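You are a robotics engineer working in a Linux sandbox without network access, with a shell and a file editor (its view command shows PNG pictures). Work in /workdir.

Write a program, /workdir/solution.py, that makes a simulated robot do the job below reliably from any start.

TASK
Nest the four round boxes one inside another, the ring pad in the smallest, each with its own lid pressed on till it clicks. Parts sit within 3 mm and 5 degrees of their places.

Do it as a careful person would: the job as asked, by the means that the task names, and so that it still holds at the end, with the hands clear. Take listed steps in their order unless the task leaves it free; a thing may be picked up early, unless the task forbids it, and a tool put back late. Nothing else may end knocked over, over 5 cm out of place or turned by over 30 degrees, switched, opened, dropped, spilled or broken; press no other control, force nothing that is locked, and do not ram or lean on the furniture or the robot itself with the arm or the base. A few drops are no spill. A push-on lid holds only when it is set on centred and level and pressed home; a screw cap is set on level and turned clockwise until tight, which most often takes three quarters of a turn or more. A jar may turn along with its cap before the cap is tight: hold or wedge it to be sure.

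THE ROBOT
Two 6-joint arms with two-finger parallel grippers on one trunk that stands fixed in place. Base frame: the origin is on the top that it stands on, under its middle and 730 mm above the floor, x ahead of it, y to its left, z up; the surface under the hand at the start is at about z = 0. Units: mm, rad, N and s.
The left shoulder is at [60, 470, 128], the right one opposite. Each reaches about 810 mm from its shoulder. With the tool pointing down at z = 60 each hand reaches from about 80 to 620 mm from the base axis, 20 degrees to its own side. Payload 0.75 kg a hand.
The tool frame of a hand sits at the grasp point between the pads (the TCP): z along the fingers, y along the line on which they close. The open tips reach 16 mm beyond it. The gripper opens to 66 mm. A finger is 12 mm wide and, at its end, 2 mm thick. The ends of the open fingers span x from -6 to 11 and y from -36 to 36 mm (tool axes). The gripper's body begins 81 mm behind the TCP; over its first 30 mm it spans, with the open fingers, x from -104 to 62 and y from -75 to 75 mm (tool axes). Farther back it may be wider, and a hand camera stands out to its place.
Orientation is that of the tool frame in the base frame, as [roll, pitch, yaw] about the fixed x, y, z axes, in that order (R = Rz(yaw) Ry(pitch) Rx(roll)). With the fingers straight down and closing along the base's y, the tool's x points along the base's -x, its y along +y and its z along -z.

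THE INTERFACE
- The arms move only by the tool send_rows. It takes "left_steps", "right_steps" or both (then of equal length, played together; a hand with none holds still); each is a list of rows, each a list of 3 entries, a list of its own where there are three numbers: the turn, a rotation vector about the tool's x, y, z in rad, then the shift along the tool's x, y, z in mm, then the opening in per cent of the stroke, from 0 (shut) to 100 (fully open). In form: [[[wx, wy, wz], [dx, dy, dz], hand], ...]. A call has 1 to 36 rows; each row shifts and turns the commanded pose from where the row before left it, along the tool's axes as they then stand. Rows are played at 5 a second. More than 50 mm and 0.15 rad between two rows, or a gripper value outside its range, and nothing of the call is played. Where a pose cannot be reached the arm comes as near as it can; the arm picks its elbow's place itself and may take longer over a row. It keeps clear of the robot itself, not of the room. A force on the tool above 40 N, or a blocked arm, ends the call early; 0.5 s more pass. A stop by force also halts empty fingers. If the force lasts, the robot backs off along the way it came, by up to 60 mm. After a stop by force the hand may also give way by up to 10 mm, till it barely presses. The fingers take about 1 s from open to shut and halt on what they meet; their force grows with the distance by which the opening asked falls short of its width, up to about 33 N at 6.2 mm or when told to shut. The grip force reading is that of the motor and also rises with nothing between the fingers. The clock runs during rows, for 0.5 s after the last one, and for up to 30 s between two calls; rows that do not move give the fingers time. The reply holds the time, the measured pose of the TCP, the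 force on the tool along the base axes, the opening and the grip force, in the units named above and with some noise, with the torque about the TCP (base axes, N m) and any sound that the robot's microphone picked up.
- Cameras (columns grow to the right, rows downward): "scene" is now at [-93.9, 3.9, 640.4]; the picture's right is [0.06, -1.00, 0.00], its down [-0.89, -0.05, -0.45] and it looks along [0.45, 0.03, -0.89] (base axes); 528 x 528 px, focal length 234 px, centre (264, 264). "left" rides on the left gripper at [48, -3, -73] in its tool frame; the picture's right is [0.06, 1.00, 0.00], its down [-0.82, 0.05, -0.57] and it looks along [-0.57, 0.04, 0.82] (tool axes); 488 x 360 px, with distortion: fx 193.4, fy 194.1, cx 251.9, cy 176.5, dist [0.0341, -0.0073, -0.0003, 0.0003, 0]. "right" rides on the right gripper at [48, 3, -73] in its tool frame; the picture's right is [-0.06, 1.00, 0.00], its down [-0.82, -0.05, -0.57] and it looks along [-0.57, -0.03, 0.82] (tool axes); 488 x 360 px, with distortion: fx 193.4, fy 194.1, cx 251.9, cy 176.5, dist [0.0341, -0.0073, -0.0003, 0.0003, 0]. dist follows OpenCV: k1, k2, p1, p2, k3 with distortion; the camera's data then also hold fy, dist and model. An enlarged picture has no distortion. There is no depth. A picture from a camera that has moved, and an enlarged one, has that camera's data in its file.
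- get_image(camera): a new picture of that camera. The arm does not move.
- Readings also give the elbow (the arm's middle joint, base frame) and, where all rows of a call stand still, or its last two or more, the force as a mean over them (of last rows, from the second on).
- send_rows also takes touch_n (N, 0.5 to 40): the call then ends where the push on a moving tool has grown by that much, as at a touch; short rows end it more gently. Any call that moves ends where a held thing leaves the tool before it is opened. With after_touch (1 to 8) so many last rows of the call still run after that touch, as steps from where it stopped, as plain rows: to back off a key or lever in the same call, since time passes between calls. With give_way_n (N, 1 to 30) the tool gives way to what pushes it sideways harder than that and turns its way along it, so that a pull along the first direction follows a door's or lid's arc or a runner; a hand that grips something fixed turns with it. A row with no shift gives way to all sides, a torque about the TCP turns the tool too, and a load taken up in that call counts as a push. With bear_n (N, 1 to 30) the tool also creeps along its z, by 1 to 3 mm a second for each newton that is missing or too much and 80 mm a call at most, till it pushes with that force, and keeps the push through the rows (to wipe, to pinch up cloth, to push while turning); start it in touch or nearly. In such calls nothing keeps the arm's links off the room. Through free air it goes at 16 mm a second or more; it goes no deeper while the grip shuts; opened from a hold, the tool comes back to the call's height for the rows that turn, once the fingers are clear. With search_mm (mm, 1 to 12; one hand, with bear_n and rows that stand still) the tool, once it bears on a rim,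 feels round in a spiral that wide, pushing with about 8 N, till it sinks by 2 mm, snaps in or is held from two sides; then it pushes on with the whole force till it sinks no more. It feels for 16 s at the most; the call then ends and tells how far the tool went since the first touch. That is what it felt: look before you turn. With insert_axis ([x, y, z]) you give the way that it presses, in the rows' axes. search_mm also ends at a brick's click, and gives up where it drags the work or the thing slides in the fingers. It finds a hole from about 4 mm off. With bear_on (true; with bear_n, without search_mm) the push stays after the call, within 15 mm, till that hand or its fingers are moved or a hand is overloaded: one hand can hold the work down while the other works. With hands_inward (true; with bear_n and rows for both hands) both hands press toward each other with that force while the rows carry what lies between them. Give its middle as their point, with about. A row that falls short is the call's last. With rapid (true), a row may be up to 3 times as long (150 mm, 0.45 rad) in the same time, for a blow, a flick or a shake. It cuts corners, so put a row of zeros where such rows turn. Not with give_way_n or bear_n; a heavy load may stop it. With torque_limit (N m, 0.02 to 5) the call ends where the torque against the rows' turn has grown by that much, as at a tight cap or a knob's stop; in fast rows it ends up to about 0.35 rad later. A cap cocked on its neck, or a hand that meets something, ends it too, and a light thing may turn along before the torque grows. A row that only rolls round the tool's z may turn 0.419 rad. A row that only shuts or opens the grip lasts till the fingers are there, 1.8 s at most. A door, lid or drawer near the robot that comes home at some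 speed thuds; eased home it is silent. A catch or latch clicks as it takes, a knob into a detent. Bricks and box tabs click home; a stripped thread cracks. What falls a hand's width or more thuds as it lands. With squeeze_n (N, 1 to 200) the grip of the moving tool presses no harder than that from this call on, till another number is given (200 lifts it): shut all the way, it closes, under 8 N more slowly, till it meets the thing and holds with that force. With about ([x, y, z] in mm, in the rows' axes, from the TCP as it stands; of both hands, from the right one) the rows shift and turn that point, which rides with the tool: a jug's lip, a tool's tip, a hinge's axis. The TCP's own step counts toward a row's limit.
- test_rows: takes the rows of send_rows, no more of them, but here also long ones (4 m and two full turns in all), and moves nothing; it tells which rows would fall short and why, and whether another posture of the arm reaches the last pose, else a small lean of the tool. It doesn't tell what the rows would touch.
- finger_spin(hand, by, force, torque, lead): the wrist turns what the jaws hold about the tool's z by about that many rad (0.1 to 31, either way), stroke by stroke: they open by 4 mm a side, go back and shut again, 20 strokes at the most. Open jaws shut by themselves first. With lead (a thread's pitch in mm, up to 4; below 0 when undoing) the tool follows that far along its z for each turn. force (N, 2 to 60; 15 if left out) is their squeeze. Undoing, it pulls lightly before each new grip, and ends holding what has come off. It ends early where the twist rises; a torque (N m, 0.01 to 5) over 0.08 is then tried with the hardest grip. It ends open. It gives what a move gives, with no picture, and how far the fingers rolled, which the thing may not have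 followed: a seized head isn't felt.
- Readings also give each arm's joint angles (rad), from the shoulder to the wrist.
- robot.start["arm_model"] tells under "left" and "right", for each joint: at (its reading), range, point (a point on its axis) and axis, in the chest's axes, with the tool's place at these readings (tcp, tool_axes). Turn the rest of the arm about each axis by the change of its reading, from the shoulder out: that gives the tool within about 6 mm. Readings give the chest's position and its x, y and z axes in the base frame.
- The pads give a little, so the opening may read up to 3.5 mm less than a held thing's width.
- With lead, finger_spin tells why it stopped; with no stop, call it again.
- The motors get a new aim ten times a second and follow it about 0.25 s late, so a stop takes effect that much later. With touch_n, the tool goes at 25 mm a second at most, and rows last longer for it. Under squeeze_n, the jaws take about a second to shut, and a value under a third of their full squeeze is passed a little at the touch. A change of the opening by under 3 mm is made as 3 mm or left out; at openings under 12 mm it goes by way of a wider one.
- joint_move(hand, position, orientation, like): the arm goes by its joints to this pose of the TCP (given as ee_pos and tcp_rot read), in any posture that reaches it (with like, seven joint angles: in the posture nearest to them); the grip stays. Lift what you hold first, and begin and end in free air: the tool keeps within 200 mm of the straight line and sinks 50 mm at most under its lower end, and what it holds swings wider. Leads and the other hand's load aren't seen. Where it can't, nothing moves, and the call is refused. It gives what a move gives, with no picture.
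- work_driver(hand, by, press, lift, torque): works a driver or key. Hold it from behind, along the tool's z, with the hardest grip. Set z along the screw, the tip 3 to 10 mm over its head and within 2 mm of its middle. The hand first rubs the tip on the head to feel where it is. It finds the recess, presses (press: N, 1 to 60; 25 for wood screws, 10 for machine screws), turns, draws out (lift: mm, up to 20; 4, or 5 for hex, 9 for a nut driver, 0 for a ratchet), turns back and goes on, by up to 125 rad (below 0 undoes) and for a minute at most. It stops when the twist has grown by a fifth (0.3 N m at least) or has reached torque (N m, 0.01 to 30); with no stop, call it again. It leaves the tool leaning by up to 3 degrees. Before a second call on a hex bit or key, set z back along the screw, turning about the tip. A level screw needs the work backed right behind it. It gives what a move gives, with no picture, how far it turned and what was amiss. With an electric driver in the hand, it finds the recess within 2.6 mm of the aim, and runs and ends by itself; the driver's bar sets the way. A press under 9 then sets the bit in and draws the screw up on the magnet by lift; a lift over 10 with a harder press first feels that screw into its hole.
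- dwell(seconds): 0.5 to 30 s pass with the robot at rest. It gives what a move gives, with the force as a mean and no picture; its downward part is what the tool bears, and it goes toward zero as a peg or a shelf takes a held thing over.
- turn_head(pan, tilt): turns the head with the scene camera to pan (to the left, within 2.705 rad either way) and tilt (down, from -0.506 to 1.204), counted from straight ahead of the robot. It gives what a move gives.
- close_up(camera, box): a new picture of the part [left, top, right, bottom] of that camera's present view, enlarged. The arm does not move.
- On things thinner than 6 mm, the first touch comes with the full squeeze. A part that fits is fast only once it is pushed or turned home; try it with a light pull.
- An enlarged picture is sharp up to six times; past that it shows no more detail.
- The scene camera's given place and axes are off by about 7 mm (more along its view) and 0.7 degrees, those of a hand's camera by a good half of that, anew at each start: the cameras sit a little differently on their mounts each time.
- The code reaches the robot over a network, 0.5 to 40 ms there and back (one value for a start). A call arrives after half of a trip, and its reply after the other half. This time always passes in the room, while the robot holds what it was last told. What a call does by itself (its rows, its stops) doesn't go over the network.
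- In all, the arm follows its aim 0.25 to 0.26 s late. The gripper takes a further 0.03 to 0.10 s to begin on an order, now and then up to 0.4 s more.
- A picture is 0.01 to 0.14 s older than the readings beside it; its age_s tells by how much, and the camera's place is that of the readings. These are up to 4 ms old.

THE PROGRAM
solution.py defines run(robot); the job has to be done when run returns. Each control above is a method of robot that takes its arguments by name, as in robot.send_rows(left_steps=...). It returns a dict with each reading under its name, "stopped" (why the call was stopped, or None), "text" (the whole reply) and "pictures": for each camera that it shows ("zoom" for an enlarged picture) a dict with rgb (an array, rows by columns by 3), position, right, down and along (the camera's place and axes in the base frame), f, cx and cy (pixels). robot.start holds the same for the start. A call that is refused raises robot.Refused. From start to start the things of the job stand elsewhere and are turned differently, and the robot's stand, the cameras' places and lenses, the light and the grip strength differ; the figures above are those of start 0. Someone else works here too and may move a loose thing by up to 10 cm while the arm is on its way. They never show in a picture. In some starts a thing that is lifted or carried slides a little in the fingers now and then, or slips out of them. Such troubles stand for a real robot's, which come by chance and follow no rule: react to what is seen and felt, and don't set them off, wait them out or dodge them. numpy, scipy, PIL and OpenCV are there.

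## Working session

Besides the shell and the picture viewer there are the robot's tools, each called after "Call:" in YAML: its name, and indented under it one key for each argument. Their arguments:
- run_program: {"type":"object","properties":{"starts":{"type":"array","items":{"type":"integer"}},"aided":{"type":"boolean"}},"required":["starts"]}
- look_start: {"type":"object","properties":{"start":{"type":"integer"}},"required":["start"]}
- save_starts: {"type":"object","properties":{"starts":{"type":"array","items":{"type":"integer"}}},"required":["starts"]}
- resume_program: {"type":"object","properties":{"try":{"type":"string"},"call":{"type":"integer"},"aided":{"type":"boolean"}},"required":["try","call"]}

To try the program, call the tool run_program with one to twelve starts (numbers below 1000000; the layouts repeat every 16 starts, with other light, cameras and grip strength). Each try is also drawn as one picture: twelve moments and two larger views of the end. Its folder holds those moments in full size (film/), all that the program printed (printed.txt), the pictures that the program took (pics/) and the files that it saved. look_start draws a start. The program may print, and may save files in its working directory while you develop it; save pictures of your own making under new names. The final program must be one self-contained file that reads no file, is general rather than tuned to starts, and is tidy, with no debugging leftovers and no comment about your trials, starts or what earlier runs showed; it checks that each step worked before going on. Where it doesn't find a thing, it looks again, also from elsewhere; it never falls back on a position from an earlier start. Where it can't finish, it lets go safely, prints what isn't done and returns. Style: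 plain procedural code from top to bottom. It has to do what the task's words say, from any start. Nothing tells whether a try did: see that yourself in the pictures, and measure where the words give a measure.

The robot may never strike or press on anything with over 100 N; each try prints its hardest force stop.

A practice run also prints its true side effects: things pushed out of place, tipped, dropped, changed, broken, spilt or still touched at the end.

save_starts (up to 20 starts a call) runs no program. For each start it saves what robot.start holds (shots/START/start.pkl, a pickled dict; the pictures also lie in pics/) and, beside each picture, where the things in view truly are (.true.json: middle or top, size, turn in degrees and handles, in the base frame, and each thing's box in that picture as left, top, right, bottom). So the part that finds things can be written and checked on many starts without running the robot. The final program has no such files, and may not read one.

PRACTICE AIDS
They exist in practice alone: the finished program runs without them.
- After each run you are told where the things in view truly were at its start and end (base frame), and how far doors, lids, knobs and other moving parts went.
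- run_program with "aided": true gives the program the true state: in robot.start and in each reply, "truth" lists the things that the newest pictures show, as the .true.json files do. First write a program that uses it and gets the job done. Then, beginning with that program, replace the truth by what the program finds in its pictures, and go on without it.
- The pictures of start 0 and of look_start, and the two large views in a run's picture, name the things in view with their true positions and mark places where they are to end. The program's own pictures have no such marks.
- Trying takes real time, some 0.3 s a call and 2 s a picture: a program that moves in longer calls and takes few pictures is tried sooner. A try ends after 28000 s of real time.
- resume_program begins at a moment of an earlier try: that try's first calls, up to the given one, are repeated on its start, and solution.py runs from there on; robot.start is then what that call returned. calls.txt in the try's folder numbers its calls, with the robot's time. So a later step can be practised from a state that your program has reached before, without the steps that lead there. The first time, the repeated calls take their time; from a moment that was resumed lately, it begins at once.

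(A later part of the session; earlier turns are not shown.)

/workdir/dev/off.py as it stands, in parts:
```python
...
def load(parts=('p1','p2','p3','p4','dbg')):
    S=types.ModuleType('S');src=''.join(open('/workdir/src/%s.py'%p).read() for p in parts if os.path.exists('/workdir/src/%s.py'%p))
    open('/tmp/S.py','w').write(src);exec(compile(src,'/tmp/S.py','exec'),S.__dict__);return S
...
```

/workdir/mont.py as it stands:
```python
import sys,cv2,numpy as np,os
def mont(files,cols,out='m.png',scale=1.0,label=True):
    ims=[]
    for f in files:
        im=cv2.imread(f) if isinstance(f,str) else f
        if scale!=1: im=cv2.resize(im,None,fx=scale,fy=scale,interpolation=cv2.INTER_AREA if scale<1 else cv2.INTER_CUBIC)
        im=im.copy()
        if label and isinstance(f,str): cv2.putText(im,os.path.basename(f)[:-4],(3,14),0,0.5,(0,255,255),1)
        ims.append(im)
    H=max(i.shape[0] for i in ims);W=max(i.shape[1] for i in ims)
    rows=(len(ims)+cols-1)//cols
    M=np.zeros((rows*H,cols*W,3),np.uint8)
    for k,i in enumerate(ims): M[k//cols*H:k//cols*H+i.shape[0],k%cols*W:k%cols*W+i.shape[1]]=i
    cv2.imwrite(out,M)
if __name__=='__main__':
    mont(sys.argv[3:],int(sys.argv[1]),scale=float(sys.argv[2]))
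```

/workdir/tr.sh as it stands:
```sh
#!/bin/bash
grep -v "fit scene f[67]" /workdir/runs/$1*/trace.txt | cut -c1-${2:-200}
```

```bash
cd /workdir && cat dev/replay.py dev/bench.py dev/tru2.py dev/st.py | head -150
```

```text
"""replay.py RUN t0 t1 [own] : rerun a try's program on its logged replies and draw the fits between two times"""
from off import *
d=glob.glob('/workdir/runs/'+sys.argv[1]+'*')[0];t0,t1=float(sys.argv[2]),float(sys.argv[3])
src=open('/workdir/solution.py' if 'own' in sys.argv else d+'/solution.py').read()
S=types.ModuleType('S');open('/tmp/S.py','w').write(src);exec(compile(src,'/tmp/S.py','exec'),S.__dict__)
L=loadlog(d);k=[0]
class Done(BaseException): pass
def call(name):
    def f(**kw):
        k[0]+=1
        if k[0]>=len(L) or L[k[0]]['r'].get('time',0)>t1+.5: raise Done
        e=L[k[0]];assert e['call']==name,(k[0],name,e['call'])
        r=dict(e['r']);r['pictures']={c:pic(d,k[0],c) for c in e['r']['pictures']} if name in('get_image','close_up') else {}
        return r
    return f
robot=types.SimpleNamespace(start=start_of(d,L),Refused=KeyError,**{n:call(n) for n in ('send_rows','test_rows','get_image','close_up','joint_move','dwell','turn_head')})
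ims=[]
def draw(world,views,parts,found,step):
    if S.CLOCK[0]>=t0-.5:
        for v in views:
            im=overlay(S,world,v,found,step,k=1.3 if v.eye.name!='scene' else .9);cv2.putText(im,'%.0f'%S.CLOCK[0],(5,20),0,.6,(0,255,255),2)
            c=np.zeros((476,636,3),np.uint8);c[:im.shape[0],:im.shape[1]]=im[:476,:636];ims.append(c)
S.DRAW[0]=draw;S.save_logs=lambda r:None;S.checkpoint=lambda w,n:None
os.chdir('/tmp')
try: S.run(robot)
except Done: pass
except AssertionError as e: print("diverged",e)
print('\n'.join(l[:200] for l in S.TRACE if float(l[:5])>=t0-.5 and 'move' not in l))
ims=ims[:6]
while len(ims)%2: ims.append(ims[0]*0)
cv2.imwrite('/tmp/m.png',np.vstack([np.hstack(ims[i:i+2]) for i in range(0,len(ims),2)]))
"""bench.py RUNGLOB t1 [draw t0] : open-loop replay of the current source on logged pictures; traces go to /tmp/bench/"""
import os;os.environ['OMP_NUM_THREADS']=os.environ['OPENBLAS_NUM_THREADS']='1'
from off import *
cv2.setNumThreads(1)
class Done(BaseException): pass
def sig(name,kw):
    if name!='send_rows': return (name,kw.get('hand'))
    h='left' if 'left_steps' in kw else 'right'
    return (h,round(kw[h+'_steps'][-1][2])>0 and round(kw[h+'_steps'][-1][2]/8),)
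def go(d,t1=1e9,t0=None,src=None,edit=None):
    src=src or open('/workdir/solution.py').read()
    if edit: src=edit(src)
    S=types.ModuleType('S');exec(compile(src,'/workdir/solution.py','exec'),S.__dict__)
    L=loadlog(d);k=[0];last=[None,L[0]['r']];W=[None]
    nw=S.new_world
    def new_world(r): W[0]=nw(r);return W[0]
    S.new_world=new_world
    picks=[l.split() for l in open(d+'/trace.txt') if ' PICK ' in l];pk=S.pick
    def pick(world,part,plan,*a):
        w=next((w for w in picks if float(w[0])>=S.CLOCK[0]-1.5 and w[2]+' '+w[3]==part.name),None)
        if w:
            plan.hand=[h for h in world.hands if h.name==w[4]][0];plan.grasp=S.new_grasp(part,float(w[6]),int(w[8]));plan.taking,plan.bearing=float(w[10]),float(w[11])
        return pk(world,part,plan,*a)
    S.pick=pick
    ispic=lambda i:L[i]['call'] in('get_image','close_up')
    def step():
        k[0]+=1
        if k[0]>=len(L) or L[k[0]]['r'].get('time',0)>t1+.5: raise Done
        if not ispic(k[0]): last[:]=sig(L[k[0]]['call'],L[k[0]]['kw']),L[k[0]]['r']
    def call(name):
        def f(**kw):
            if k[0]+1>=len(L): raise Done
            if name in('get_image','close_up'):
                skipped=False
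                while not ispic(k[0]+1):
                    step();skipped=True;S.note(W[0],last[1])
                    if k[0]+1>=len(L): raise Done
                step();e=L[k[0]]
                if e['kw']['camera']!=kw['camera']: S.trace('DIVERGED',k[0],kw,e['kw']);raise Done
                p=pic(d,k[0],next(iter(e['r']['pictures'])))
                return dict(e['r'],pictures={'zoom':p,kw['camera']:p})
            s=sig(name,kw);j=k[0]+1
            while j<len(L) and not ispic(j) and sig(L[j]['call'],L[j]['kw'])!=s: j+=1
            if j<len(L) and not ispic(j) and (j==k[0]+1 or s!=last[0]):
                while k[0]<j: step()
            elif s!=last[0] and not ispic(k[0]+1): step()
            return dict(last[1],pictures={})
        return f
    robot=types.SimpleNamespace(start=start_of(d,L),Refused=KeyError,**{n:call(n) for n in ('send_rows','test_rows','get_image','close_up','joint_move','dwell','turn_head')})
    ims=[]
    def draw(world,views,parts,found,step):
        if t0 is not None and S.CLOCK[0]>=t0-.5:
            for v in views:
                if HAND and v.eye.name=='scene': continue
                im=overlay(S,world,v,found,step,k=1.3 if v.eye.name!='scene' else .9);cv2.putText(im,'%.0f %s'%(S.CLOCK[0],d[-2:]),(5,20),0,.6,(0,255,255),2)
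                c=np.zeros((476,636,3),np.uint8);c[:im.shape[0],:im.shape[1]]=im[:476,:636];ims.append(c)
    S.DRAW[0]=draw;S.save_logs=lambda r:None;S.checkpoint=lambda w,n:None;S.print=lambda *a:None
    os.chdir('/tmp')
    try: S.run(robot)
    except Done: pass
    S.ims=ims;S.world=W[0]
    return S
HAND='hand' in sys.argv
def show(ims,n=6):
    ims=ims[:n]
    while len(ims)%2: ims.append(ims[0]*0)
    cv2.imwrite('/tmp/m.png',np.vstack([np.hstack(ims[i:i+2]) for i in range(0,len(ims),2)]))
def one(a):
    d,t1=a;S=go(d,t1);os.makedirs('/tmp/bench/'+os.path.basename(d),exist_ok=True);open('/tmp/bench/%s/trace.txt'%os.path.basename(d),'w').write('\n'.join(S.TRACE)+'\n')
if __name__=='__main__':
    ds=sorted(d for g in sys.argv[1].split(',') for d in glob.glob('/workdir/runs/'+g+'*'));t1=float(sys.argv[2])
    if len(sys.argv)>3:
        t0=float(sys.argv[3]);S=go(ds[0],t1,t0);show(S.ims)
        print('\n'.join(l[:170] for l in S.TRACE if float(l[:5])>=t0-.5 and ' move' not in l))
    else:
        import multiprocessing as mp
        os.system('rm -rf /tmp/bench');mp.Pool(2).map(one,[(d,t1) for d in ds],1)
import pickle,sys,glob,numpy as np
np.set_printoptions(precision=0,suppress=True,linewidth=200)
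L=pickle.load(open('/workdir/runs/'+sys.argv[1]+'/log.pkl','rb'))
now=0;prev=None
for l in L:
    now=l['r'].get('time',now)
    if not l['r'].get('pictures') or not float(sys.argv[2])<now<float(sys.argv[3]): continue
    T={t['name']:t for t in l['r'].get('truth') or []}
    s=' '.join('%s %s'%(n[:2]+n.split()[-1][0],np.array(T[n]['centre'])) for n in ('purple round box','yellow round box','pink round box','teal round box') if n in T)
    if s!=prev: print(round(now),s)
    prev=s
"""stat.py DIRGLOB : met ratios per part and camera, z at pick"""
import sys,glob,re,collections,numpy as np
R=collections.defaultdict(list);Z=collections.defaultdict(list);H=collections.defaultdict(list);Q=collections.defaultdict(list)
for f in sorted(g for a in sys.argv[1:] for g in glob.glob(a+'/trace.txt')):
    lines=open(f).read().splitlines();run=f.split('/')[-2][-2:];part=None;n=0
    for i,l in enumerate(lines):
        w=l.split()
        if w[1]=='STEP':
            for j in range(i-1,0,-1):
                if 'fit scene' in lines[j] and lines[j].count(':')>1:
                    for k,a,b in re.findall(r'(\w+):(\d+)/(\d+)',lines[j]):
                        if int(b)>=40 and not any('CLOSED '+{'pul':'purple','yel':'yellow','pil':'pink'}.get(k,'x') in x for x in lines[:i]): R['scene',k].append(int(a)/int(b))
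                    break
                if ' move' in lines[j]: break
        if w[1]=='PICK': part=w[2]+' '+w[3];n=0;closed=any('CLOSED '+part in x for x in lines[:i])
        m=re.match(r' *\d+ +(\w+ \w+) (\d+)/(\d+) \[([^\]]*)\] axis \[([^\]]*)\](.*)',l)
        if m:
            nm=m[1]+(' closed' if any('CLOSED '+m[1] in x for x in lines[:i]) else '');p=np.array(m[4].split(),float)
            if int(m[3])>=40: R['held' if 'held' in m[6] else 'hand',nm].append(int(m[2])/int(m[3]))
            if m[1]==part:
                n+=1
                if n==2 and 'held' not in m[6]: Z[nm].append(p[2])
        if w[1] in('RESULT','CLOSED'): Q[w[1],w[2],w[3]].append(np.array(re.search(r'\[(.*)\]',l)[1].split(),float)[2])
        if w[1] in('DIVERGED','TROUBLE','MISSED'): print(run,l[:110])
for k in sorted(R): print(k,len(R[k]),np.percentile(R[k],[0,5,25,50]).round(2))
for k in sorted(Z): print('z',k,np.round(Z[k],1),'median %.2f'%np.median(Z[k]))
for k in sorted(Q): print(k,np.round(Q[k],1))
```

```bash
cd /workdir && ./tr.sh 025_start121 190 | awk '$1>=133 && $1<=312' | grep -v "   fit" | cut -c1-170 | head -150
```

```text
  133    move r [ 330.6 -452.6  186.3] short [-0.6  1.3 -2.3] [ 6.7  4.   4.3 -2.1 -1.5  4.4] F [ 3.   0.5 -2.6] st 384
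  133    dz yellow lid -3.501 0.130
  133    dz grey pad -1.874 0.001
  133 STEP the ring pad in the purple box 0
  133 CHECKPOINT insert_pad_grey_0 call 68
  133 ASIDE purple box [ 460. -140.    9.] 1.195
  133 PICK purple box right lean 0.000 side 0 bearings 1.311 0.690 cost 1.195
  143    move r [503.9 -43.8  70.8] short [-0.8  1.  -0.5] [ 1.2  1.5 -0.8  4.2  0.5 -6.8] F [9.6 6.7 2.6] st 509
  143    purple box 27/209 [524.54  -3.38   8.78] axis [-282. -518.]
  143 TROUBLE the purple box is not where it should be
  151    move r [ 330.5 -451.4  185.7] short [-0.4  0.1 -1.7] [-0.6  1.7  4.   1.3 -2.2  1.4] F [ 3.   1.4 -2.5] st 384
  152    dz yellow lid -3.462 0.130
  152 MISSED purple box 16 143
  152    dz purple box -1.781 0.340
  152    dz purple lid -0.849 0.000
  152 STEP the ring pad in the purple box 1
  152 CHECKPOINT insert_pad_grey_1 call 76
  152 ASIDE purple box [ 220. -120.    9.] 0.715
  152 PICK purple box right lean 0.000 side 0 bearings 1.007 1.404 cost 0.715
  161    move r [148.1 -98.3  79.2] short [ 0.9 -2.2 -0.2] [-1.1 -4.3  7.4 -3.3 -0.4 -2.2] F [-0.4 -5.9 -2.7] st 406
  161    dz purple box -5.199 0.333
  161    purple box 157/260 [ 176.61 -101.6     3.8 ] axis [-327.    8.]
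  164    move r [160.9 -99.3  44.2] short [ 1.5 -2.   0.5] [-2.6 -6.9  9.2 -5.1 -4.1  3.3] F [-0.3 -4.9 -2.3] st 391
  164    dz purple box -5.261 0.330
  164    purple box 176/257 [ 176.48 -101.42    3.74] axis [-324.    2.]
  167    move r [170.2 -98.8  19.2] short [ 1.  -2.6 -0.1] [-3.2 -6.2 10.2 -1.8 -4.4 -2.4] F [-0.5  2.6  0.3] st 384
  168    move r [170.  -99.8  18.4] short [ 1.2 -1.6  0.7] [-3.4 -4.7  4.5 -0.5  0.  -2.9] F [ 0.1  0.7 -4.5] st 384
  170    move r [ 170.3 -100.6   18.5] short [ 1.  -0.8  0.6] [-2.4 -4.9  5.5 -2.1 -4.6  0.3] F [ 0.2  5.4 -2.6] st 384
  172    TEXT 84 None ['heard: crack']
  172 gap 39.100 of 43.800
  174    move r [169.9 -98.8  48.9] short [ 0.7 -1.7 -0.2] [ 0.5 -3.1  6.5 -6.2 -0.8  0.4] F [ 0.8 -2.2 -3.5] st 393
  174    purple box 105/172 [175.71 -97.77  33.36] axis [-334.  -25.] held [-1.25  0.07 16.58] [32. -3.]
  182    move r [ 221.9 -120.5   45.7] short [-2.  -0.2 -0. ] [ 2.3 -3.3  5.   4.3 -2.8  0.1] F [ 0.  -3.  -1.9] st 413
  184    move r [ 219.9 -119.8   29.9] short [ 0.  -0.9 -0.3] [-1.1 -1.7  3.7  0.4 -1.9 -1.2] F [-1.3 -3.3 -1.6] st 408
  186    move r [ 219.7 -119.7   24.3] short [ 0.2 -1.  -0.2] [-0.1 -0.3  1.4 -2.9  1.5  3.7] F [-1.3 -1.9 -0.9] st 406
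  191    move r [ 220.7 -118.2   64.6] short [-0.9 -1.5 -0.2] [ 0.4 -4.6  7.2  0.3 -2.2  2.5] F [3.5 6.9 0.8] st 420
  191    dz purple box -0.571 0.004
  191    purple box 184/293 [ 220.31 -120.94    8.97] axis [ 0. -0.]
  191 PICK grey pad right lean 0.000 side 0 bearings 1.377 1.140 cost 1.459
  196    move r [153.    1.3  79.6] short [-0.4 -0.5  1.1] [ 0.1 -2.  -0.5  1.1  3.5 -0.7] F [2.  6.4 2. ] st 509
  196    dz grey pad -7.088 0.039
  196    grey pad 134/137 [155.23  -0.05   1.91] axis [ -5. -39.]
  199    move r [155.7  -1.5  39.8] short [-0.6 -0.1  0.9] [ 0.8 -5.3  5.8  1.  -5.8  2.5] F [-0.8 -4.  -2.1] st 487
  199    grey pad 0/140 [155.23  -0.05   1.91] axis [ -5. -39.]
  199    dz grey pad -5.047 0.000
  199 TROUBLE the grey pad is not where it should be
  206    move r [ 328.1 -450.5  183.4] short [ 1.9 -0.8  0.5] [-3.1 -0.2 -1.7 -0.7 -6.6 -2.7] F [ 0.2  1.9 -0.2] st 384
  207    dz yellow lid -3.460 0.131
  207    dz grey pad -7.463 0.000
  207 STEP the ring pad in the purple box 2
  207 CHECKPOINT insert_pad_grey_2 call 104
  207 PICK grey pad right lean 0.000 side 0 bearings 1.406 1.141 cost 1.706
  214    move r [130.  -52.2  74. ] short [-0.4 -0.  -0.6] [ 2.6  2.7 -2.  -3.8  2.7  0.4] F [-0.4  1.1  1.1] st 453
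  214    dz grey pad -8.499 0.020
  214    grey pad 136/138 [129.77 -52.27   0.5 ] axis [  4. -19.]
  217    move r [129.5 -53.8  37.8] short [0.4 0.8 1.5] [-0.2 -1.1 -3.9 -0.8  3.1 -0.4] F [-0.1 -1.7 -0.8] st 438
  217    dz grey pad -8.660 0.019
  217    grey pad 129/140 [129.89 -52.27   0.34] axis [  3. -19.]
  220    move r [130.  -52.5  12.8] short [-0.1  0.  -0.6] [ 0.1  1.8 -0.6  0.3  0.  -2.2] F [-2.3 -5.  -1.5] st 431
  222 gap 33.100 of 35.300
  225    move r [130.7 -51.5  43.9] short [-0.1 -0.5 -0.9] [-0.2  2.   0.2  0.7  1.2 -2.1] F [-0.7 -1.4 -3.9] st 439
  225    grey pad 103/106 [130.69 -52.06  31.67] axis [  1. -18.] held [ 0.86 -0.15 12.17] [-7.  0.]
  231    move r [ 220.2 -120.3   82.8] short [-0.   0.1 -0.9] [-1.1  4.2 -2.7  2.4  3.   0.8] F [0.7 0.9 1. ] st 419
  231    grey pad 86/106 [ 220.15 -121.06   70.51] axis [-4. -4.] held [ 0.77 -0.17 12.34] [-7.  0.]
  231    purple box 221/268 [ 220.01 -120.88    9.  ] axis [-0.  0.]
  233    move r [ 219.8 -119.9   62.4] short [ 0.3 -0.2 -0.4] [-1.7  0.4  0.8  1.5 -1.  -5.2] F [-0.8  0.1 -0.1] st 412
  233    grey pad 91/106 [ 219.75 -120.55   50.08] axis [-0.  3.] held [ 0.78 -0.17 12.42] [-10.   1.]
  233    purple box 140/185 [ 220.02 -120.9     8.99] axis [-0. -0.]
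  236    move r [ 219.7 -119.8   51.6] short [ 0.4 -0.5 -0.5] [-1.  -0.9  3.1 -1.2 -3.6 -0.8] F [-1.6  1.   0.3] st 407
  236    grey pad 82/106 [ 219.55 -120.64   39.34] axis [1. 0.] held [ 0.94 -0.19 12.3 ] [-9.  1.]
  236    purple box 122/163 [ 220.02 -120.82    8.99] axis [-0.  0.]
  239    move r [ 220.9 -119.7   36.3] short [-0.7 -0.3 -0.1] [-0.9  0.5 -0.5  4.7  3.1  0.3] F [ 0.3 -0.6 -0.7] st 403
  239 pad [  0.76   0.31 -10.73] 10.809
  244    move r [ 220.8 -118.7   75.5] short [ 0.1 -1.   0.8] [-1.2 -4.9  3.8  0.1 -0.5  3.9] F [ 3.8  7.3 -1.3] st 417
  244    dz grey pad 0.683 0.049
  244    grey pad 29/48 [ 219.55 -119.24   12.  ] axis [ 0. -0.]
  244    purple box 223/339 [ 221.59 -121.35    9.  ] axis [0. 0.]
  244 RESULT grey pad [-2.04  2.11  0.  ] 0.000
  244    dz yellow lid -3.378 0.131
  244 STEP the lid on the purple box 0
  244 CHECKPOINT close_box_purple_0 call 129
  244 PICK purple lid left lean 0.524 side 0 bearings -0.545 -1.042 cost 4.403
  250    move r [ 330.  -450.   183.5] short [-0.1 -1.2  0.4] [-2.2 -2.4  0.6 -2.9 -0.2 -1.3] F [ 4.3  1.4 -1.9] st 384
  256    move l [518.3  -8.4  87.7] short [ 0.4 -0.6  0.5] [ 1.2  1.6 -3.3 -4.1 -0.5  0.8] F [-15.3  16.5  -6.7] st 575
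  256    dz purple lid -3.568 0.030
  256    purple lid 110/128 [524.76 -11.2    5.43] axis [30. -0.]
  259    move l [525.7 -12.4  52.2] short [ 0.5  1.2 -0.6] [-0.6 -3.5  9.2 -4.7 -5.7 -1.8] F [ 3.2 -4.3 -0.2] st 575
  259    dz purple lid -3.751 0.027
  259    purple lid 111/164 [525.13 -10.94   5.25] axis [27.  2.]
  262    move l [525.2 -10.7  26.7] short [ 0.4 -0.2 -2.2] [-0.3  6.  -4.6 -0.2  0.1  2.3] F [-9.8 10.7 -1.9] st 573
  263    move l [525.6 -11.2  24.2] short [0.1 0.3 0.2] [-0.8 -2.6  4.5  1.3 -3.1 -0.7] F [-1.2  0.8 -0.2] st 573
  265 gap 14.300 of 16.000
  268    move l [525.5 -11.4  52. ] short [-0.  -0.1  2.4] [ 0.3 -5.1  3.1 -0.8 -1.4  0.6] F [-6.9  6.8 -4.4] st 574
  268    purple lid 95/118 [524.87 -11.57  28.21] axis [38.  4.] held [12.38  0.03 20.38] [-528.    0.]
  271    TEXT 141 stopped in row 12 (left hand): the held thing left the tool; the commanded pose is now the measured one ['heard: thud', 'stopped in row 12 (left hand): 
  271 TROUBLE the left arm was stopped: stopped in row 12 (left hand): the held thing left the tool; the commanded pose is now the measured one
  278    move l [331.9 454.2 186.2] short [-1.9 -3.1 -2.2] [ 26.2  13.3  -4.9 -19.4  16.9  26.8] F [7.6 1.  3. ] st 384
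  280    dz yellow lid -3.348 0.132
  280    dz purple lid -0.851 0.000
  280 STEP the lid on the purple box 1
  280 CHECKPOINT close_box_purple_1 call 147
  280 PICK purple lid right lean 0.436 side 0 bearings 1.039 -0.171 cost 4.044
  286    move r [524.9 -14.4  87.6] short [-1.3  0.   0.2] [ 1.3 -5.7 10.1  0.5 -5.1  4.7] F [7.3 6.8 1.5] st 573
  286    dz purple lid -6.145 0.041
  286    purple lid 118/174 [532.41 -15.21   2.86] axis [29. 29.]
  289    move r [534.4 -15.1  48.7] short [-0.6  1.2 -0.1] [ 1.7  1.1 -1.3  0.9 -0.7 -1. ] F [ 1.1  1.1 -0.7] st 574
  289    dz purple lid -6.852 0.034
  289    purple lid 109/160 [532.58 -15.13   2.15] axis [24. 24.]
  292    move r [533.5 -15.   21.8] short [-0.5  0.3 -0.9] [ 2.   3.8 -5.6 -4.5  5.3  6. ] F [-2.6 -3.9  0.3] st 575
  293 gap 14.000 of 16.000
  296    move r [532.6 -16.3  51.2] short [1.1 1.  0.8] [-0.1 -0.5  0.8  1.1 -8.4  1.4] F [-13.   -9.9  -5.1] st 574
  296    purple lid 190/236 [533.13 -15.85  28.99] axis [-12.  29.] held [ 9.16 -0.04 19.79] [-465.   12.]
  301    TEXT 157 stopped in row 23 (right hand): the held thing left the tool; the commanded pose is now the measured one ['heard: thud', 'stopped in row 23 (right hand)
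  301 TROUBLE the right arm was stopped: stopped in row 23 (right hand): the held thing left the tool; the commanded pose is now the measured one
  308    move r [ 328.5 -449.9  184.7] short [ 1.5 -1.4 -0.7] [ 14.3  13.5  -9.8 -24.6   8.3  15.9] F [-2.5  0.  -5. ] st 384
  309    dz yellow lid -3.306 0.132
  309 STEP the lid on the purple box 2
  309 CHECKPOINT close_box_purple_2 call 163
  309    dz yellow lid -3.292 0.132
```

```bash
cd /workdir && cat > dev/tru4.py <<'E'
"""tru4.py RUN t0 t1 name.. : true places of named things over time"""
import pickle,sys,numpy as np
np.set_printoptions(precision=1,suppress=True,linewidth=200)
L=pickle.load(open('/workdir/runs/'+sys.argv[1]+'/log.pkl','rb'))
now=0;prev={}
for l in L:
    now=l['r'].get('time',now)
    if not float(sys.argv[2])<=now<=float(sys.argv[3]): continue
    for t in l['r'].get('truth') or []:
        if any(n in t['name'] for n in sys.argv[4:]):
            c=np.array(t['centre'])
            if t['name'] not in prev or np.abs(prev[t['name']]-c).max()>.6:
                print(round(now),t['name'],c,{k:v for k,v in t.items() if k not in('name','centre','box','handles')});prev[t['name']]=c
E
python3 dev/tru4.py 025_start121 0 330 purple pad | cut -c1-220
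```

```text
0 purple round box [201. -93.  22.] {'size': [44.0, 43.0, 26.0], 'yaw': -114.0, 'tilt': 0, 'foot_top_z': [9.0, 35.0]}
0 ring pad [212.   9.  20.] {'size': [35.0, 35.0, 21.0], 'yaw': 126.0, 'tilt': 0, 'foot_top_z': [9.0, 30.0]}
0 purple round lid [495.  -4.  23.] {'size': [51.0, 49.0, 28.0], 'yaw': -151.0, 'tilt': 0, 'foot_top_z': [9.0, 37.0]}
45 purple round box [201. -93.  52.] {'size': [44.0, 43.0, 26.0], 'yaw': -114.0, 'tilt': 0, 'foot_top_z': [38.0, 65.0]}
52 purple round box [178. -97.  46.] {'size': [44.0, 43.0, 26.0], 'yaw': -111.0, 'tilt': 3, 'foot_top_z': [32.0, 61.0]}
54 purple round box [178. -97.  30.] {'size': [44.0, 43.0, 26.0], 'yaw': -111.0, 'tilt': 3, 'foot_top_z': [16.0, 45.0]}
56 purple round box [177. -98.  25.] {'size': [44.0, 43.0, 26.0], 'yaw': -111.0, 'tilt': 3, 'foot_top_z': [11.0, 39.0]}
58 purple round box [173. -98.  19.] {'size': [44.0, 43.0, 26.0], 'yaw': -109.0, 'tilt': 18, 'foot_top_z': [-2.0, 40.0]}
76 ring pad [212.   8.  50.] {'size': [35.0, 35.0, 21.0], 'yaw': 126.0, 'tilt': 0, 'foot_top_z': [40.0, 61.0]}
83 ring pad [159.   2.  30.] {'size': [35.0, 35.0, 21.0], 'yaw': 176.0, 'tilt': 1, 'foot_top_z': [19.0, 41.0]}
86 ring pad [159.   3.  14.] {'size': [35.0, 35.0, 21.0], 'yaw': 176.0, 'tilt': 1, 'foot_top_z': [3.0, 25.0]}
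88 ring pad [159.   3.  11.] {'size': [35.0, 35.0, 21.0], 'yaw': 176.0, 'tilt': 0, 'foot_top_z': [0.0, 21.0]}
109 purple round lid [496.  -5.  54.] {'size': [51.0, 49.0, 28.0], 'yaw': -151.0, 'tilt': 1, 'foot_top_z': [40.0, 68.0]}
116 purple round lid [530.  -7.  27.] {'size': [51.0, 49.0, 28.0], 'yaw': 177.0, 'tilt': 1, 'foot_top_z': [12.0, 42.0]}
119 purple round lid [532.  -6.  16.] {'size': [51.0, 49.0, 28.0], 'yaw': 177.0, 'tilt': 2, 'foot_top_z': [1.0, 31.0]}
121 purple round lid [533.  -4.  19.] {'size': [51.0, 49.0, 28.0], 'yaw': 177.0, 'tilt': 2, 'foot_top_z': [4.0, 34.0]}
123 purple round lid [532.  -4.  15.] {'size': [51.0, 49.0, 28.0], 'yaw': 177.0, 'tilt': 1, 'foot_top_z': [0.0, 29.0]}
124 purple round lid [532.  -4.  14.] {'size': [51.0, 49.0, 28.0], 'yaw': 177.0, 'tilt': 0, 'foot_top_z': [0.0, 28.0]}
172 purple round box [173. -97.  19.] {'size': [44.0, 43.0, 26.0], 'yaw': -109.0, 'tilt': 18, 'foot_top_z': [-2.0, 40.0]}
174 purple round box [172. -96.  49.] {'size': [44.0, 43.0, 26.0], 'yaw': -110.0, 'tilt': 17, 'foot_top_z': [28.0, 70.0]}
182 purple round box [ 225. -118.   46.] {'size': [44.0, 43.0, 26.0], 'yaw': -88.0, 'tilt': 3, 'foot_top_z': [32.0, 60.0]}
184 purple round box [ 223. -117.   30.] {'size': [44.0, 43.0, 26.0], 'yaw': -88.0, 'tilt': 3, 'foot_top_z': [16.0, 44.0]}
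186 purple round box [ 223. -117.   25.] {'size': [44.0, 43.0, 26.0], 'yaw': -88.0, 'tilt': 3, 'foot_top_z': [10.0, 39.0]}
188 purple round box [ 223. -117.   22.] {'size': [44.0, 43.0, 26.0], 'yaw': -88.0, 'tilt': 0, 'foot_top_z': [9.0, 35.0]}
199 ring pad [133. -49.  11.] {'size': [35.0, 35.0, 21.0], 'yaw': 178.0, 'tilt': 0, 'foot_top_z': [0.0, 21.0]}
222 ring pad [134. -50.  11.] {'size': [35.0, 35.0, 21.0], 'yaw': 179.0, 'tilt': 0, 'foot_top_z': [0.0, 21.0]}
225 ring pad [134. -49.  42.] {'size': [35.0, 35.0, 21.0], 'yaw': 179.0, 'tilt': 0, 'foot_top_z': [31.0, 52.0]}
231 ring pad [ 224. -118.   81.] {'size': [35.0, 35.0, 21.0], 'yaw': 164.0, 'tilt': 1, 'foot_top_z': [70.0, 92.0]}
233 ring pad [ 223. -117.   61.] {'size': [35.0, 35.0, 21.0], 'yaw': 164.0, 'tilt': 1, 'foot_top_z': [50.0, 72.0]}
236 ring pad [ 223. -117.   50.] {'size': [35.0, 35.0, 21.0], 'yaw': 164.0, 'tilt': 1, 'foot_top_z': [39.0, 61.0]}
239 purple round box [ 224. -117.   22.] {'size': [44.0, 43.0, 26.0], 'yaw': -88.0, 'tilt': 0, 'foot_top_z': [9.0, 35.0]}
239 ring pad [ 224. -117.   35.] {'size': [35.0, 35.0, 21.0], 'yaw': 164.0, 'tilt': 1, 'foot_top_z': [24.0, 46.0]}
241 ring pad [ 224. -116.   23.] {'size': [35.0, 35.0, 21.0], 'yaw': 165.0, 'tilt': 0, 'foot_top_z': [12.0, 33.0]}
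265 purple round lid [532.  -5.  14.] {'size': [51.0, 49.0, 28.0], 'yaw': 177.0, 'tilt': 0, 'foot_top_z': [0.0, 29.0]}
268 purple round lid [532.  -5.  38.] {'size': [51.0, 49.0, 28.0], 'yaw': 177.0, 'tilt': 1, 'foot_top_z': [23.0, 52.0]}
271 purple round lid [538. -11.  14.] {'size': [51.0, 49.0, 28.0], 'yaw': 178.0, 'tilt': 0, 'foot_top_z': [0.0, 28.0]}
293 purple round lid [539. -11.  14.] {'size': [51.0, 49.0, 28.0], 'yaw': 178.0, 'tilt': 0, 'foot_top_z': [0.0, 28.0]}
296 purple round lid [537. -12.  43.] {'size': [51.0, 49.0, 28.0], 'yaw': 178.0, 'tilt': 1, 'foot_top_z': [28.0, 58.0]}
301 purple round lid [365. -22.  26.] {'size': [51.0, 49.0, 28.0], 'yaw': 147.0, 'tilt': 0, 'foot_top_z': [12.0, 40.0]}
```

```bash
cd /workdir && grep -l crack runs/*/trace.txt; grep -h -A1 -B8 "gap .* of 43.8" runs/025*/trace.txt | grep -E "gap|crack"; ls runs/025_start121/pics | head -30; cat dev/off.py | head -60
```

```text
runs/025_start121/trace.txt
   43 gap 41.500 of 43.800
   43 gap 41.800 of 43.800
   44 gap 40.800 of 43.800
   53 gap 42.000 of 43.800
   42 gap 41.300 of 43.800
  326 gap 41.800 of 43.800
   42 gap 39.300 of 43.800
  172    TEXT 84 None ['heard: crack']
  172 gap 39.100 of 43.800
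   54 gap 40.300 of 43.800
000_left.json
000_left.png
000_right.json
000_right.png
000_scene.json
000_scene.png
003_zoom.json
003_zoom.png
007_zoom.json
007_zoom.png
008_zoom.json
008_zoom.png
009_zoom.json
009_zoom.png
012_left.json
012_left.png
014_left.json
014_left.png
018_right.json
018_right.png
021_right.json
021_right.png
022_zoom.json
022_zoom.png
023_zoom.json
023_zoom.png
025_zoom.json
025_zoom.png
028_zoom.json
028_zoom.png
"""offline helpers: load the program and feed it logged pictures"""
import sys,types,glob,os,pickle,json,cv2,numpy as np
sys.path.insert(0,'/workdir');sys.path.insert(0,'/workdir/dev')
from mont import mont
from util import loadlog,pic,tname
def load(parts=('p1','p2','p3','p4','dbg')):
    S=types.ModuleType('S');src=''.join(open('/workdir/src/%s.py'%p).read() for p in parts if os.path.exists('/workdir/src/%s.py'%p))
    open('/tmp/S.py','w').write(src);exec(compile(src,'/tmp/S.py','exec'),S.__dict__);return S
def start_of(d,L):
    st=dict(L[0]['r']);st['pictures']={c:pic(d,0,c) for c in ('scene','left','right')};return st
def overlay(S,world,view,found=(),step=None,k=1.5):
    im=np.clip(view.rgb,0,255);im=im*(1-.35*view.hidden[...,None])+view.hidden[...,None]*[40,0,0]
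    im=cv2.resize(im.astype(np.uint8)[:,:,::-1],None,fx=k,fy=k,interpolation=cv2.INTER_CUBIC)
    for p in S.known_parts(world):
        for x in S.project(view,S.outline(p,view.eye)[0]):
            if abs(x).max()<3000: cv2.circle(im,tuple(np.round((x+.5)*k-.5).astype(int)),0,(255,255,255),-1)
    for e in found:
        if e.view is view:
            for x,n,o,r in zip(e.pixels,e.normal,e.offset,e.offset-e.motion@step):
                cv2.circle(im,tuple(np.round((x+n*o+.5)*k-.5).astype(int)),1,(0,255,0) if abs(r)<.9 else (0,0,255),-1)
    return im
```

View /workdir/start0/pics/000_scene.png

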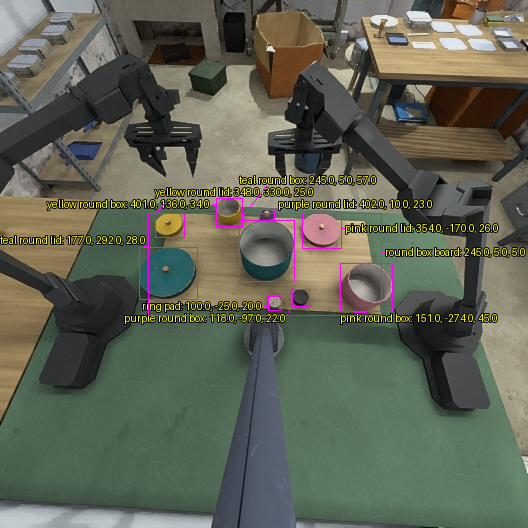

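```bash
cd /workdir && ls shots | head -40 | tr '\n' ' '; python3 - <<'E'
import cv2,numpy as np,glob
ims=[]
for s in range(16):
    f=glob.glob('/workdir/shots/%d/pics/*scene.png'%s)[0]
    im=cv2.imread(f)[150:380,70:460];ims.append(im)
cv2.imwrite('/tmp/m.png',np.vstack([np.hstack(ims[i:i+4]) for i in range(0,16,4)]))
E
```

```text
0 1 10 11 12 13 14 15 16 17 18 19 2 20 21 22 23 24 25 26 27 28 29 3 30 31 32 33 34 35 4 5 6 7 8 9 
```

View /tmp/m.png

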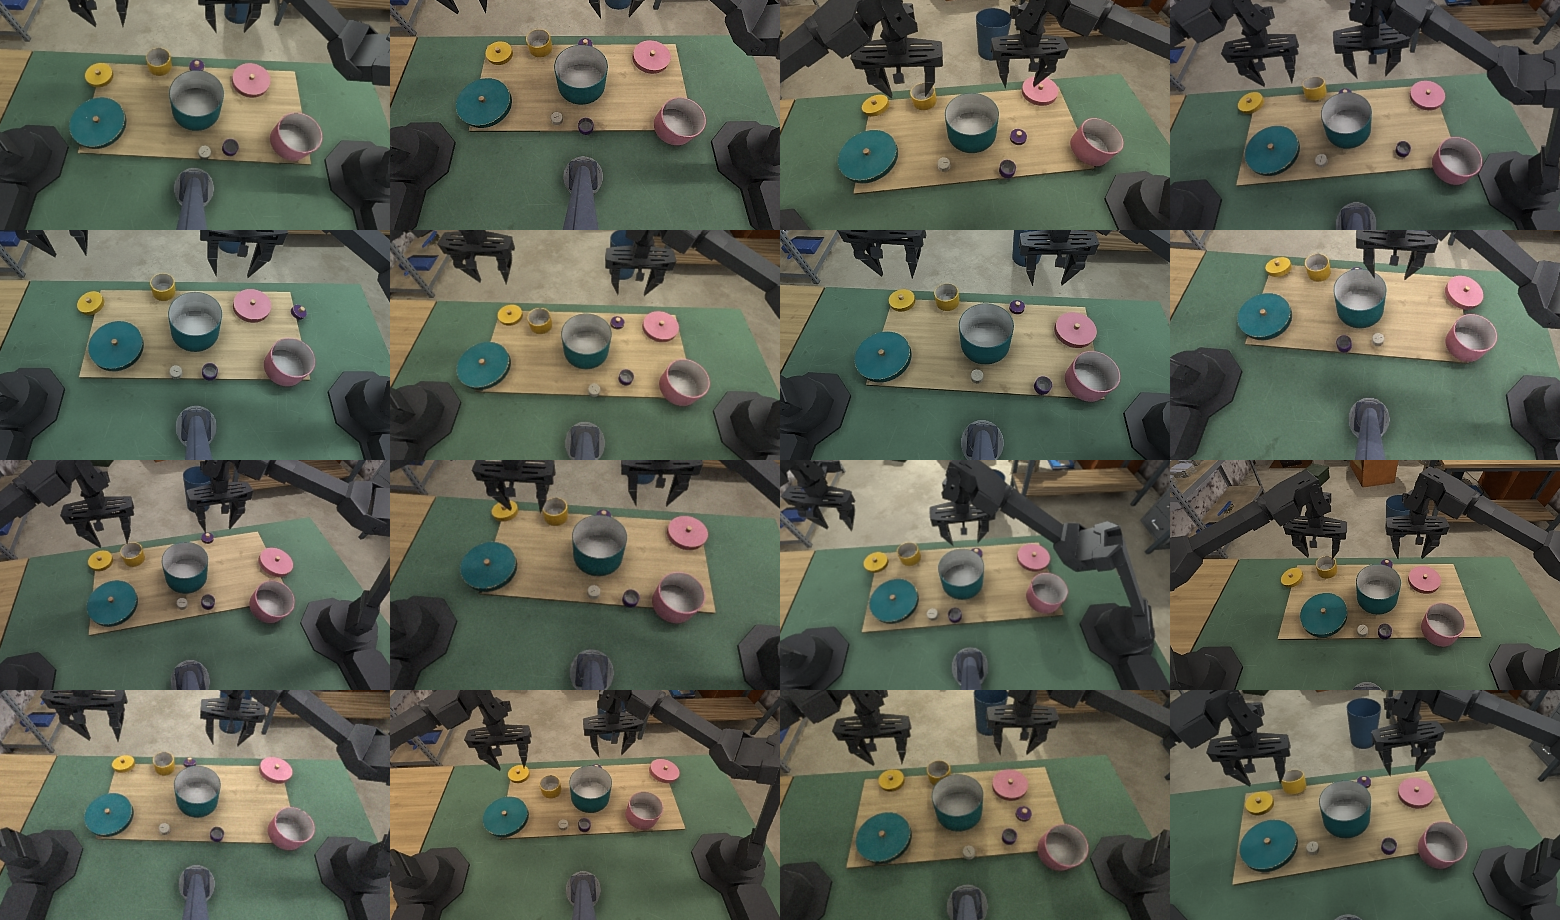

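```bash
cd /workdir && ./tr.sh 025_start119 190 | awk '$1>=155 && $1<=305' | grep -v "   fit" | grep -v "move . \[ *3[23][0-9.]* *-\?45" | cut -c1-150 | head -90; python3 dev/tru4.py 025_start119 70 330 pad | cut -c1-220; python3 - <<'E'
import json,glob
for s in range(16):
    T=json.load(open(glob.glob('/workdir/shots/%d/pics/*scene.true.json'%s)[0]))
    T=T if isinstance(T,list) else T.get('things',T)
    print([ (t.get('centre'),t.get('size'),t.get('yaw')) for t in T if 'board' in t['name']], end=' ')
E
```

```text
  155    dz pink lid -1.627 0.134
  155    dz yellow lid -1.233 0.183
  155    dz purple lid -0.733 0.230
  155 STEP the ring pad in the purple box 0
  155 CHECKPOINT insert_pad_grey_0 call 72
  155 PICK grey pad left lean 0.000 side 0 bearings -1.345 -1.335 cost 1.609
  164    move l [170.4 -11.2  81.3] short [-0.1  1.5 -0.5] [ 0.2 -0.4  2.3 -1.9  4.  -2.6] F [  2.9 -15.6   4.4] st 520
  164    dz grey pad 3.415 0.011
  164    grey pad 83/131 [171.23  -6.96  12.42] axis [-8.  8.]
  166    move l [170.7  -6.6  51.3] short [ 0.2 -0.1 -0. ] [-0.3  0.3 -0.5 -0.3  0.   3.1] F [-0.7  1.6 -0.4] st 507
  166    dz grey pad 3.110 0.016
  166    grey pad 71/137 [171.58  -6.56  12.11] axis [-12.  10.]
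  169    move l [171.5  -7.5  24.3] short [-0.   1.1 -0.3] [-0.2 -1.8  4.3 -0.8 -0.5  1.7] F [ 2.1 -8.7  1.3] st 499
  175 gap 25.500 of 35.300
  177    move l [170.8 -10.   56.6] short [ 0.3  2.6 -2.1] [-0.9 -0.5  8.  -2.2  0.3  2.4] F [  2.9 -13.7   1. ] st 507
  177    grey pad 23/84 [170.71  -9.32  44.19] axis [-11.  18.] held [ 0.97  0.   12.43] [-4. -0.]
  177    grey pad 21/83 [170.71  -9.32  44.19] axis [-11.  18.] held [ 0.97 -0.   12.43] [-4. -0.]
  177 TROUBLE the grey pad is not where it should be
  187    dz pink lid -1.638 0.135
  187    dz yellow lid -1.183 0.184
  187    dz purple lid -1.220 0.233
  187 STEP the ring pad in the purple box 1
  187 CHECKPOINT insert_pad_grey_1 call 89
  187 PICK grey pad left lean 0.000 side 0 bearings -1.343 -1.336 cost 1.609
  195    move l [171.8 -10.9  82.9] short [-0.4  0.6 -2.1] [-0.1  0.5  6.3  1.2 -4.9  0.8] F [ 1.4 -6.9  1.9] st 521
  195    dz grey pad 1.424 0.020
  195    grey pad 69/129 [168.99  -7.87   9.01] axis [-0.  0.]
  198    move l [169.4  -8.6  48.8] short [-0.4  0.7 -0.9] [-0.1 -1.7  5.9  1.4 -4.1 -4.3] F [ 1.3 -5.   2.2] st 509
  198    grey pad 65/136 [168.94  -7.37   9.  ] axis [-0.  0.]
  200    move l [169.2  -8.1  20.7] short [-0.3  0.8  0.2] [-0.1 -4.4  7.2  0.8 -4.7 -0.8] F [ 2.1 -5.7 -1.4] st 501
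  203 gap 33.600 of 35.300
  205    TEXT 96 stopped in row 4 (left hand): the held thing left the tool; the commanded pose is now the measured one ['stopped in row 4 (left hand)
  205 TROUBLE the left arm was stopped: stopped in row 4 (left hand): the held thing left the tool; the commanded pose is now the measured one
  215    dz pink lid -1.650 0.135
  215    dz yellow lid -1.096 0.184
  215    dz purple lid -1.785 0.234
  215 STEP the ring pad in the purple box 2
  215 CHECKPOINT insert_pad_grey_2 call 102
  215 PICK grey pad left lean 0.000 side 0 bearings -1.344 -1.335 cost 1.609
  223    move l [171.  -10.9  81.8] short [-0.3  0.3 -0.9] [-0.7 -0.6  4.2  2.6 -3.6 -0.6] F [ 2.3 -7.1  3. ] st 521
  223    dz grey pad 1.025 0.034
  223    grey pad 75/127 [167.93  -7.97   9.01] axis [-0.  0.]
  225    move l [167.7  -6.1  48.3] short [ 0.2 -1.8 -0.4] [-0.6  5.2 -7.5  2.2  0.2  1.2] F [-3.5 13.5 -3.2] st 508
  225    grey pad 58/137 [168.05  -7.45   9.  ] axis [-0.  0.]
  225 TROUBLE the grey pad is not where it should be
  234    dz pink lid -1.731 0.136
  234    dz yellow lid -1.064 0.185
  234    dz purple lid -2.320 0.234
  234 STEP the ring pad in the purple box 3
  234 CHECKPOINT insert_pad_grey_3 call 112
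  234 PICK grey pad left lean 0.000 side 0 bearings -1.345 -1.335 cost 1.609
  241    move l [167.    1.3  81. ] short [-0.5 -0.8 -0.7] [ 0.7  3.1 -2.5  1.4 -0.3 -0.4] F [-2.2  6.3 -2.4] st 476
  241    dz grey pad 0.542 0.189
  241    grey pad 72/134 [170.28 -10.11   9.54] axis [-86. 167.]
  244    move l [167.1  -4.1  48. ] short [-0.2  0.5 -0.3] [-0.7 -2.   4.2  2.3 -3.3  1.9] F [ 2.  -6.5  2. ] st 465
  244    grey pad 65/136 [170.41  -9.98   8.89] axis [-96. 167.]
  246    move l [168.9  -6.7  20.9] short [ 0.3 -1.3 -0.4] [-0.6  3.7 -4.5  1.3 -0.7 -3.1] F [-1.7 10.4 -2.3] st 462
  249 gap 33.300 of 35.300
  251    TEXT 119 stopped in row 5 (left hand): the held thing left the tool; the commanded pose is now the measured one ['stopped in row 5 (left hand
  251 TROUBLE the left arm was stopped: stopped in row 5 (left hand): the held thing left the tool; the commanded pose is now the measured one
  261    dz pink lid -1.745 0.136
  261    dz yellow lid -1.043 0.185
  261    dz purple lid -2.652 0.234
  261 STEP the ring pad in the purple box 4
  261 CHECKPOINT insert_pad_grey_4 call 125
  261 PICK grey pad left lean 0.000 side 0 bearings -1.346 -1.335 cost 1.609
  269    move l [169.6  -9.8  81.1] short [ 0.3 -1.2 -0.2] [-1.2  1.6 -2.   2.6 -3.8 -2.9] F [-2.4  9.6 -2.7] st 521
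  269    dz grey pad 0.789 0.012
  269    grey pad 66/134 [168.86 -10.33   9.01] axis [-0.  0.]
  271    move l [169.  -10.5  48.2] short [-0.1  0.2 -0.3] [-1.5  0.8 -0.3  4.1  1.2 -2.9] F [ 1.8 -5.6  1.3] st 511
  271    grey pad 65/137 [168.91  -9.92   9.  ] axis [-0.  0.]
  274    move l [168.8  -8.7  20.1] short [ 0.1 -1.2  0.7] [-1.3  1.4 -5.1  3.8  1.1 -1.9] F [ 0.3  2.1 -1.2] st 504
  276 gap 33.600 of 35.300
  278    TEXT 132 stopped in row 4 (left hand): the held thing left the tool; the commanded pose is now the measured one ['stopped in row 4 (left hand
  278 TROUBLE the left arm was stopped: stopped in row 4 (left hand): the held thing left the tool; the commanded pose is now the measured one
  288    dz pink lid -1.757 0.136
  288    dz yellow lid -1.046 0.186
  288    dz purple lid -2.993 0.234
  288    dz grey pad -2.055 0.271
  288 STEP the ring pad in the purple box 5
  288 CHECKPOINT insert_pad_grey_5 call 138
  288 PICK grey pad left lean 0.000 side 0 bearings -0.564 -1.335 cost 1.917
  295    move l [148.6  -9.9  76.8] short [ 0.7  1.3 -0.6] [-1.8 -2.4  6.1  0.4 -2.4 -2.6] F [  1.3 -10.3   2.4] st 495
  295    dz grey pad -3.151 0.308
  295    grey pad 108/132 [171.11 -11.35   5.85] axis [-302.   23.]
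  298    move l [156.  -10.9  42. ] short [3.4 0.5 0.9] [-6.2 -3.1  2.6 -2.6 -3.3 -3.8] F [-0.4 -4.4  0.3] st 492
  298    dz grey pad -3.304 0.315
  298    grey pad 106/138 [171.44 -11.35   5.7 ] axis [-310.   16.]
  301    move l [165.5 -12.1  16.3] short [2.3 1.  0.6] [-5.1 -1.8  0.7  1.1  1.7 -1.3] F [-0.3 -8.5  0.9] st 488
  302    move l [165.5  -9.6  16.1] short [ 2.3 -1.5  0.9] [-4.9  1.2 -5.7  1.4 -1.6  0.2] F [-0.2  8.  -3.7] st 488
72 ring pad [230.  -9.  20.] {'size': [35.0, 35.0, 21.0], 'yaw': 103.0, 'tilt': 0, 'foot_top_z': [9.0, 30.0]}
92 ring pad [231. -10.  20.] {'size': [35.0, 35.0, 21.0], 'yaw': 102.0, 'tilt': 0, 'foot_top_z': [9.0, 30.0]}
95 ring pad [231. -10.  49.] {'size': [35.0, 35.0, 21.0], 'yaw': 102.0, 'tilt': 0, 'foot_top_z': [39.0, 60.0]}
101 ring pad [181. -11.  38.] {'size': [35.0, 35.0, 21.0], 'yaw': 123.0, 'tilt': 1, 'foot_top_z': [27.0, 49.0]}
104 ring pad [181.  -9.  23.] {'size': [35.0, 35.0, 21.0], 'yaw': 123.0, 'tilt': 1, 'foot_top_z': [12.0, 34.0]}
106 ring pad [181.  -9.  20.] {'size': [35.0, 35.0, 21.0], 'yaw': 123.0, 'tilt': 0, 'foot_top_z': [9.0, 30.0]}
107 ring pad [177.  -9.  17.] {'size': [35.0, 35.0, 21.0], 'yaw': 120.0, 'tilt': 26, 'foot_top_z': [-3.0, 37.0]}
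175 ring pad [174.  -9.  16.] {'size': [35.0, 35.0, 21.0], 'yaw': 121.0, 'tilt': 24, 'foot_top_z': [-3.0, 35.0]}
203 ring pad [173.  -9.  16.] {'size': [35.0, 35.0, 21.0], 'yaw': 123.0, 'tilt': 23, 'foot_top_z': [-3.0, 35.0]}
205 ring pad [172.  -9.  16.] {'size': [35.0, 35.0, 21.0], 'yaw': 124.0, 'tilt': 20, 'foot_top_z': [-3.0, 34.0]}
249 ring pad [173.  -9.  16.] {'size': [35.0, 35.0, 21.0], 'yaw': 123.0, 'tilt': 22, 'foot_top_z': [-3.0, 35.0]}
251 ring pad [172.  -9.  16.] {'size': [35.0, 35.0, 21.0], 'yaw': 123.0, 'tilt': 20, 'foot_top_z': [-3.0, 34.0]}
276 ring pad [172. -10.  16.] {'size': [35.0, 35.0, 21.0], 'yaw': 123.0, 'tilt': 22, 'foot_top_z': [-3.0, 35.0]}
278 ring pad [171. -10.  15.] {'size': [35.0, 35.0, 21.0], 'yaw': 124.0, 'tilt': 19, 'foot_top_z': [-2.0, 33.0]}
307 ring pad [169. -11.  15.] {'size': [35.0, 35.0, 21.0], 'yaw': 124.0, 'tilt': 18, 'foot_top_z': [-2.0, 33.0]}
309 ring pad [169. -11.  44.] {'size': [35.0, 35.0, 21.0], 'yaw': 124.0, 'tilt': 18, 'foot_top_z': [27.0, 62.0]}
316 ring pad [153.  90.  82.] {'size': [35.0, 35.0, 21.0], 'yaw': 81.0, 'tilt': 1, 'foot_top_z': [71.0, 93.0]}
318 ring pad [156.  90.  62.] {'size': [35.0, 35.0, 21.0], 'yaw': 81.0, 'tilt': 1, 'foot_top_z': [51.0, 72.0]}
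321 ring pad [156.  91.  50.] {'size': [35.0, 35.0, 21.0], 'yaw': 81.0, 'tilt': 1, 'foot_top_z': [39.0, 61.0]}
323 ring pad [156.  92.  50.] {'size': [35.0, 35.0, 21.0], 'yaw': 81.0, 'tilt': 1, 'foot_top_z': [40.0, 61.0]}
324 ring pad [156.  91.  50.] {'size': [35.0, 35.0, 21.0], 'yaw': 81.0, 'tilt': 1, 'foot_top_z': [39.0, 61.0]}
328 ring pad [157.  90.  36.] {'size': [35.0, 35.0, 21.0], 'yaw': 82.0, 'tilt': 1, 'foot_top_z': [25.0, 46.0]}
329 ring pad [158.  90.  14.] {'size': [35.0, 35.0, 21.0], 'yaw': 80.0, 'tilt': 0, 'foot_top_z': [3.0, 24.0]}
[([245.0, 5.0, 5.0], [660.0, 320.0, 9.0], 90.0)] [([295.0, 5.0, 5.0], [660.0, 320.0, 9.0], 90.0)] [([345.0, -45.0, 5.0], [660.0, 320.0, 9.0], 90.0)] [([295.0, 5.0, 5.0], [660.0, 320.0, 9.0], 90.0)] [([295.0, 5.0, 5.0], [660.0, 320.0, 9.0], 90.0)] [([295.0, 5.0, 5.0], [660.0, 320.0, 9.0], 90.0)] [([295.0, 5.0, 5.0], [660.0, 320.0, 9.0], 90.0)] [([345.0, 55.0, 5.0], [660.0, 320.0, 9.0], 90.0)] [([345.0, -45.0, 5.0], [660.0, 320.0, 9.0], 90.0)] [([345.0, 5.0, 5.0], [660.0, 320.0, 9.0], 90.0)] [([295.0, 5.0, 5.0], [660.0, 320.0, 9.0], 90.0)] [([345.0, -45.0, 5.0], [660.0, 320.0, 9.0], 90.0)] [([295.0, 5.0, 5.0], [660.0, 320.0, 9.0], 90.0)] [([345.0, -45.0, 5.0], [660.0, 320.0, 9.0], 90.0)] [([295.0, 5.0, 5.0], [660.0, 320.0, 9.0], 90.0)] [([345.0, -45.0, 5.0], [660.0, 320.0, 9.0], 90.0)] 
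```

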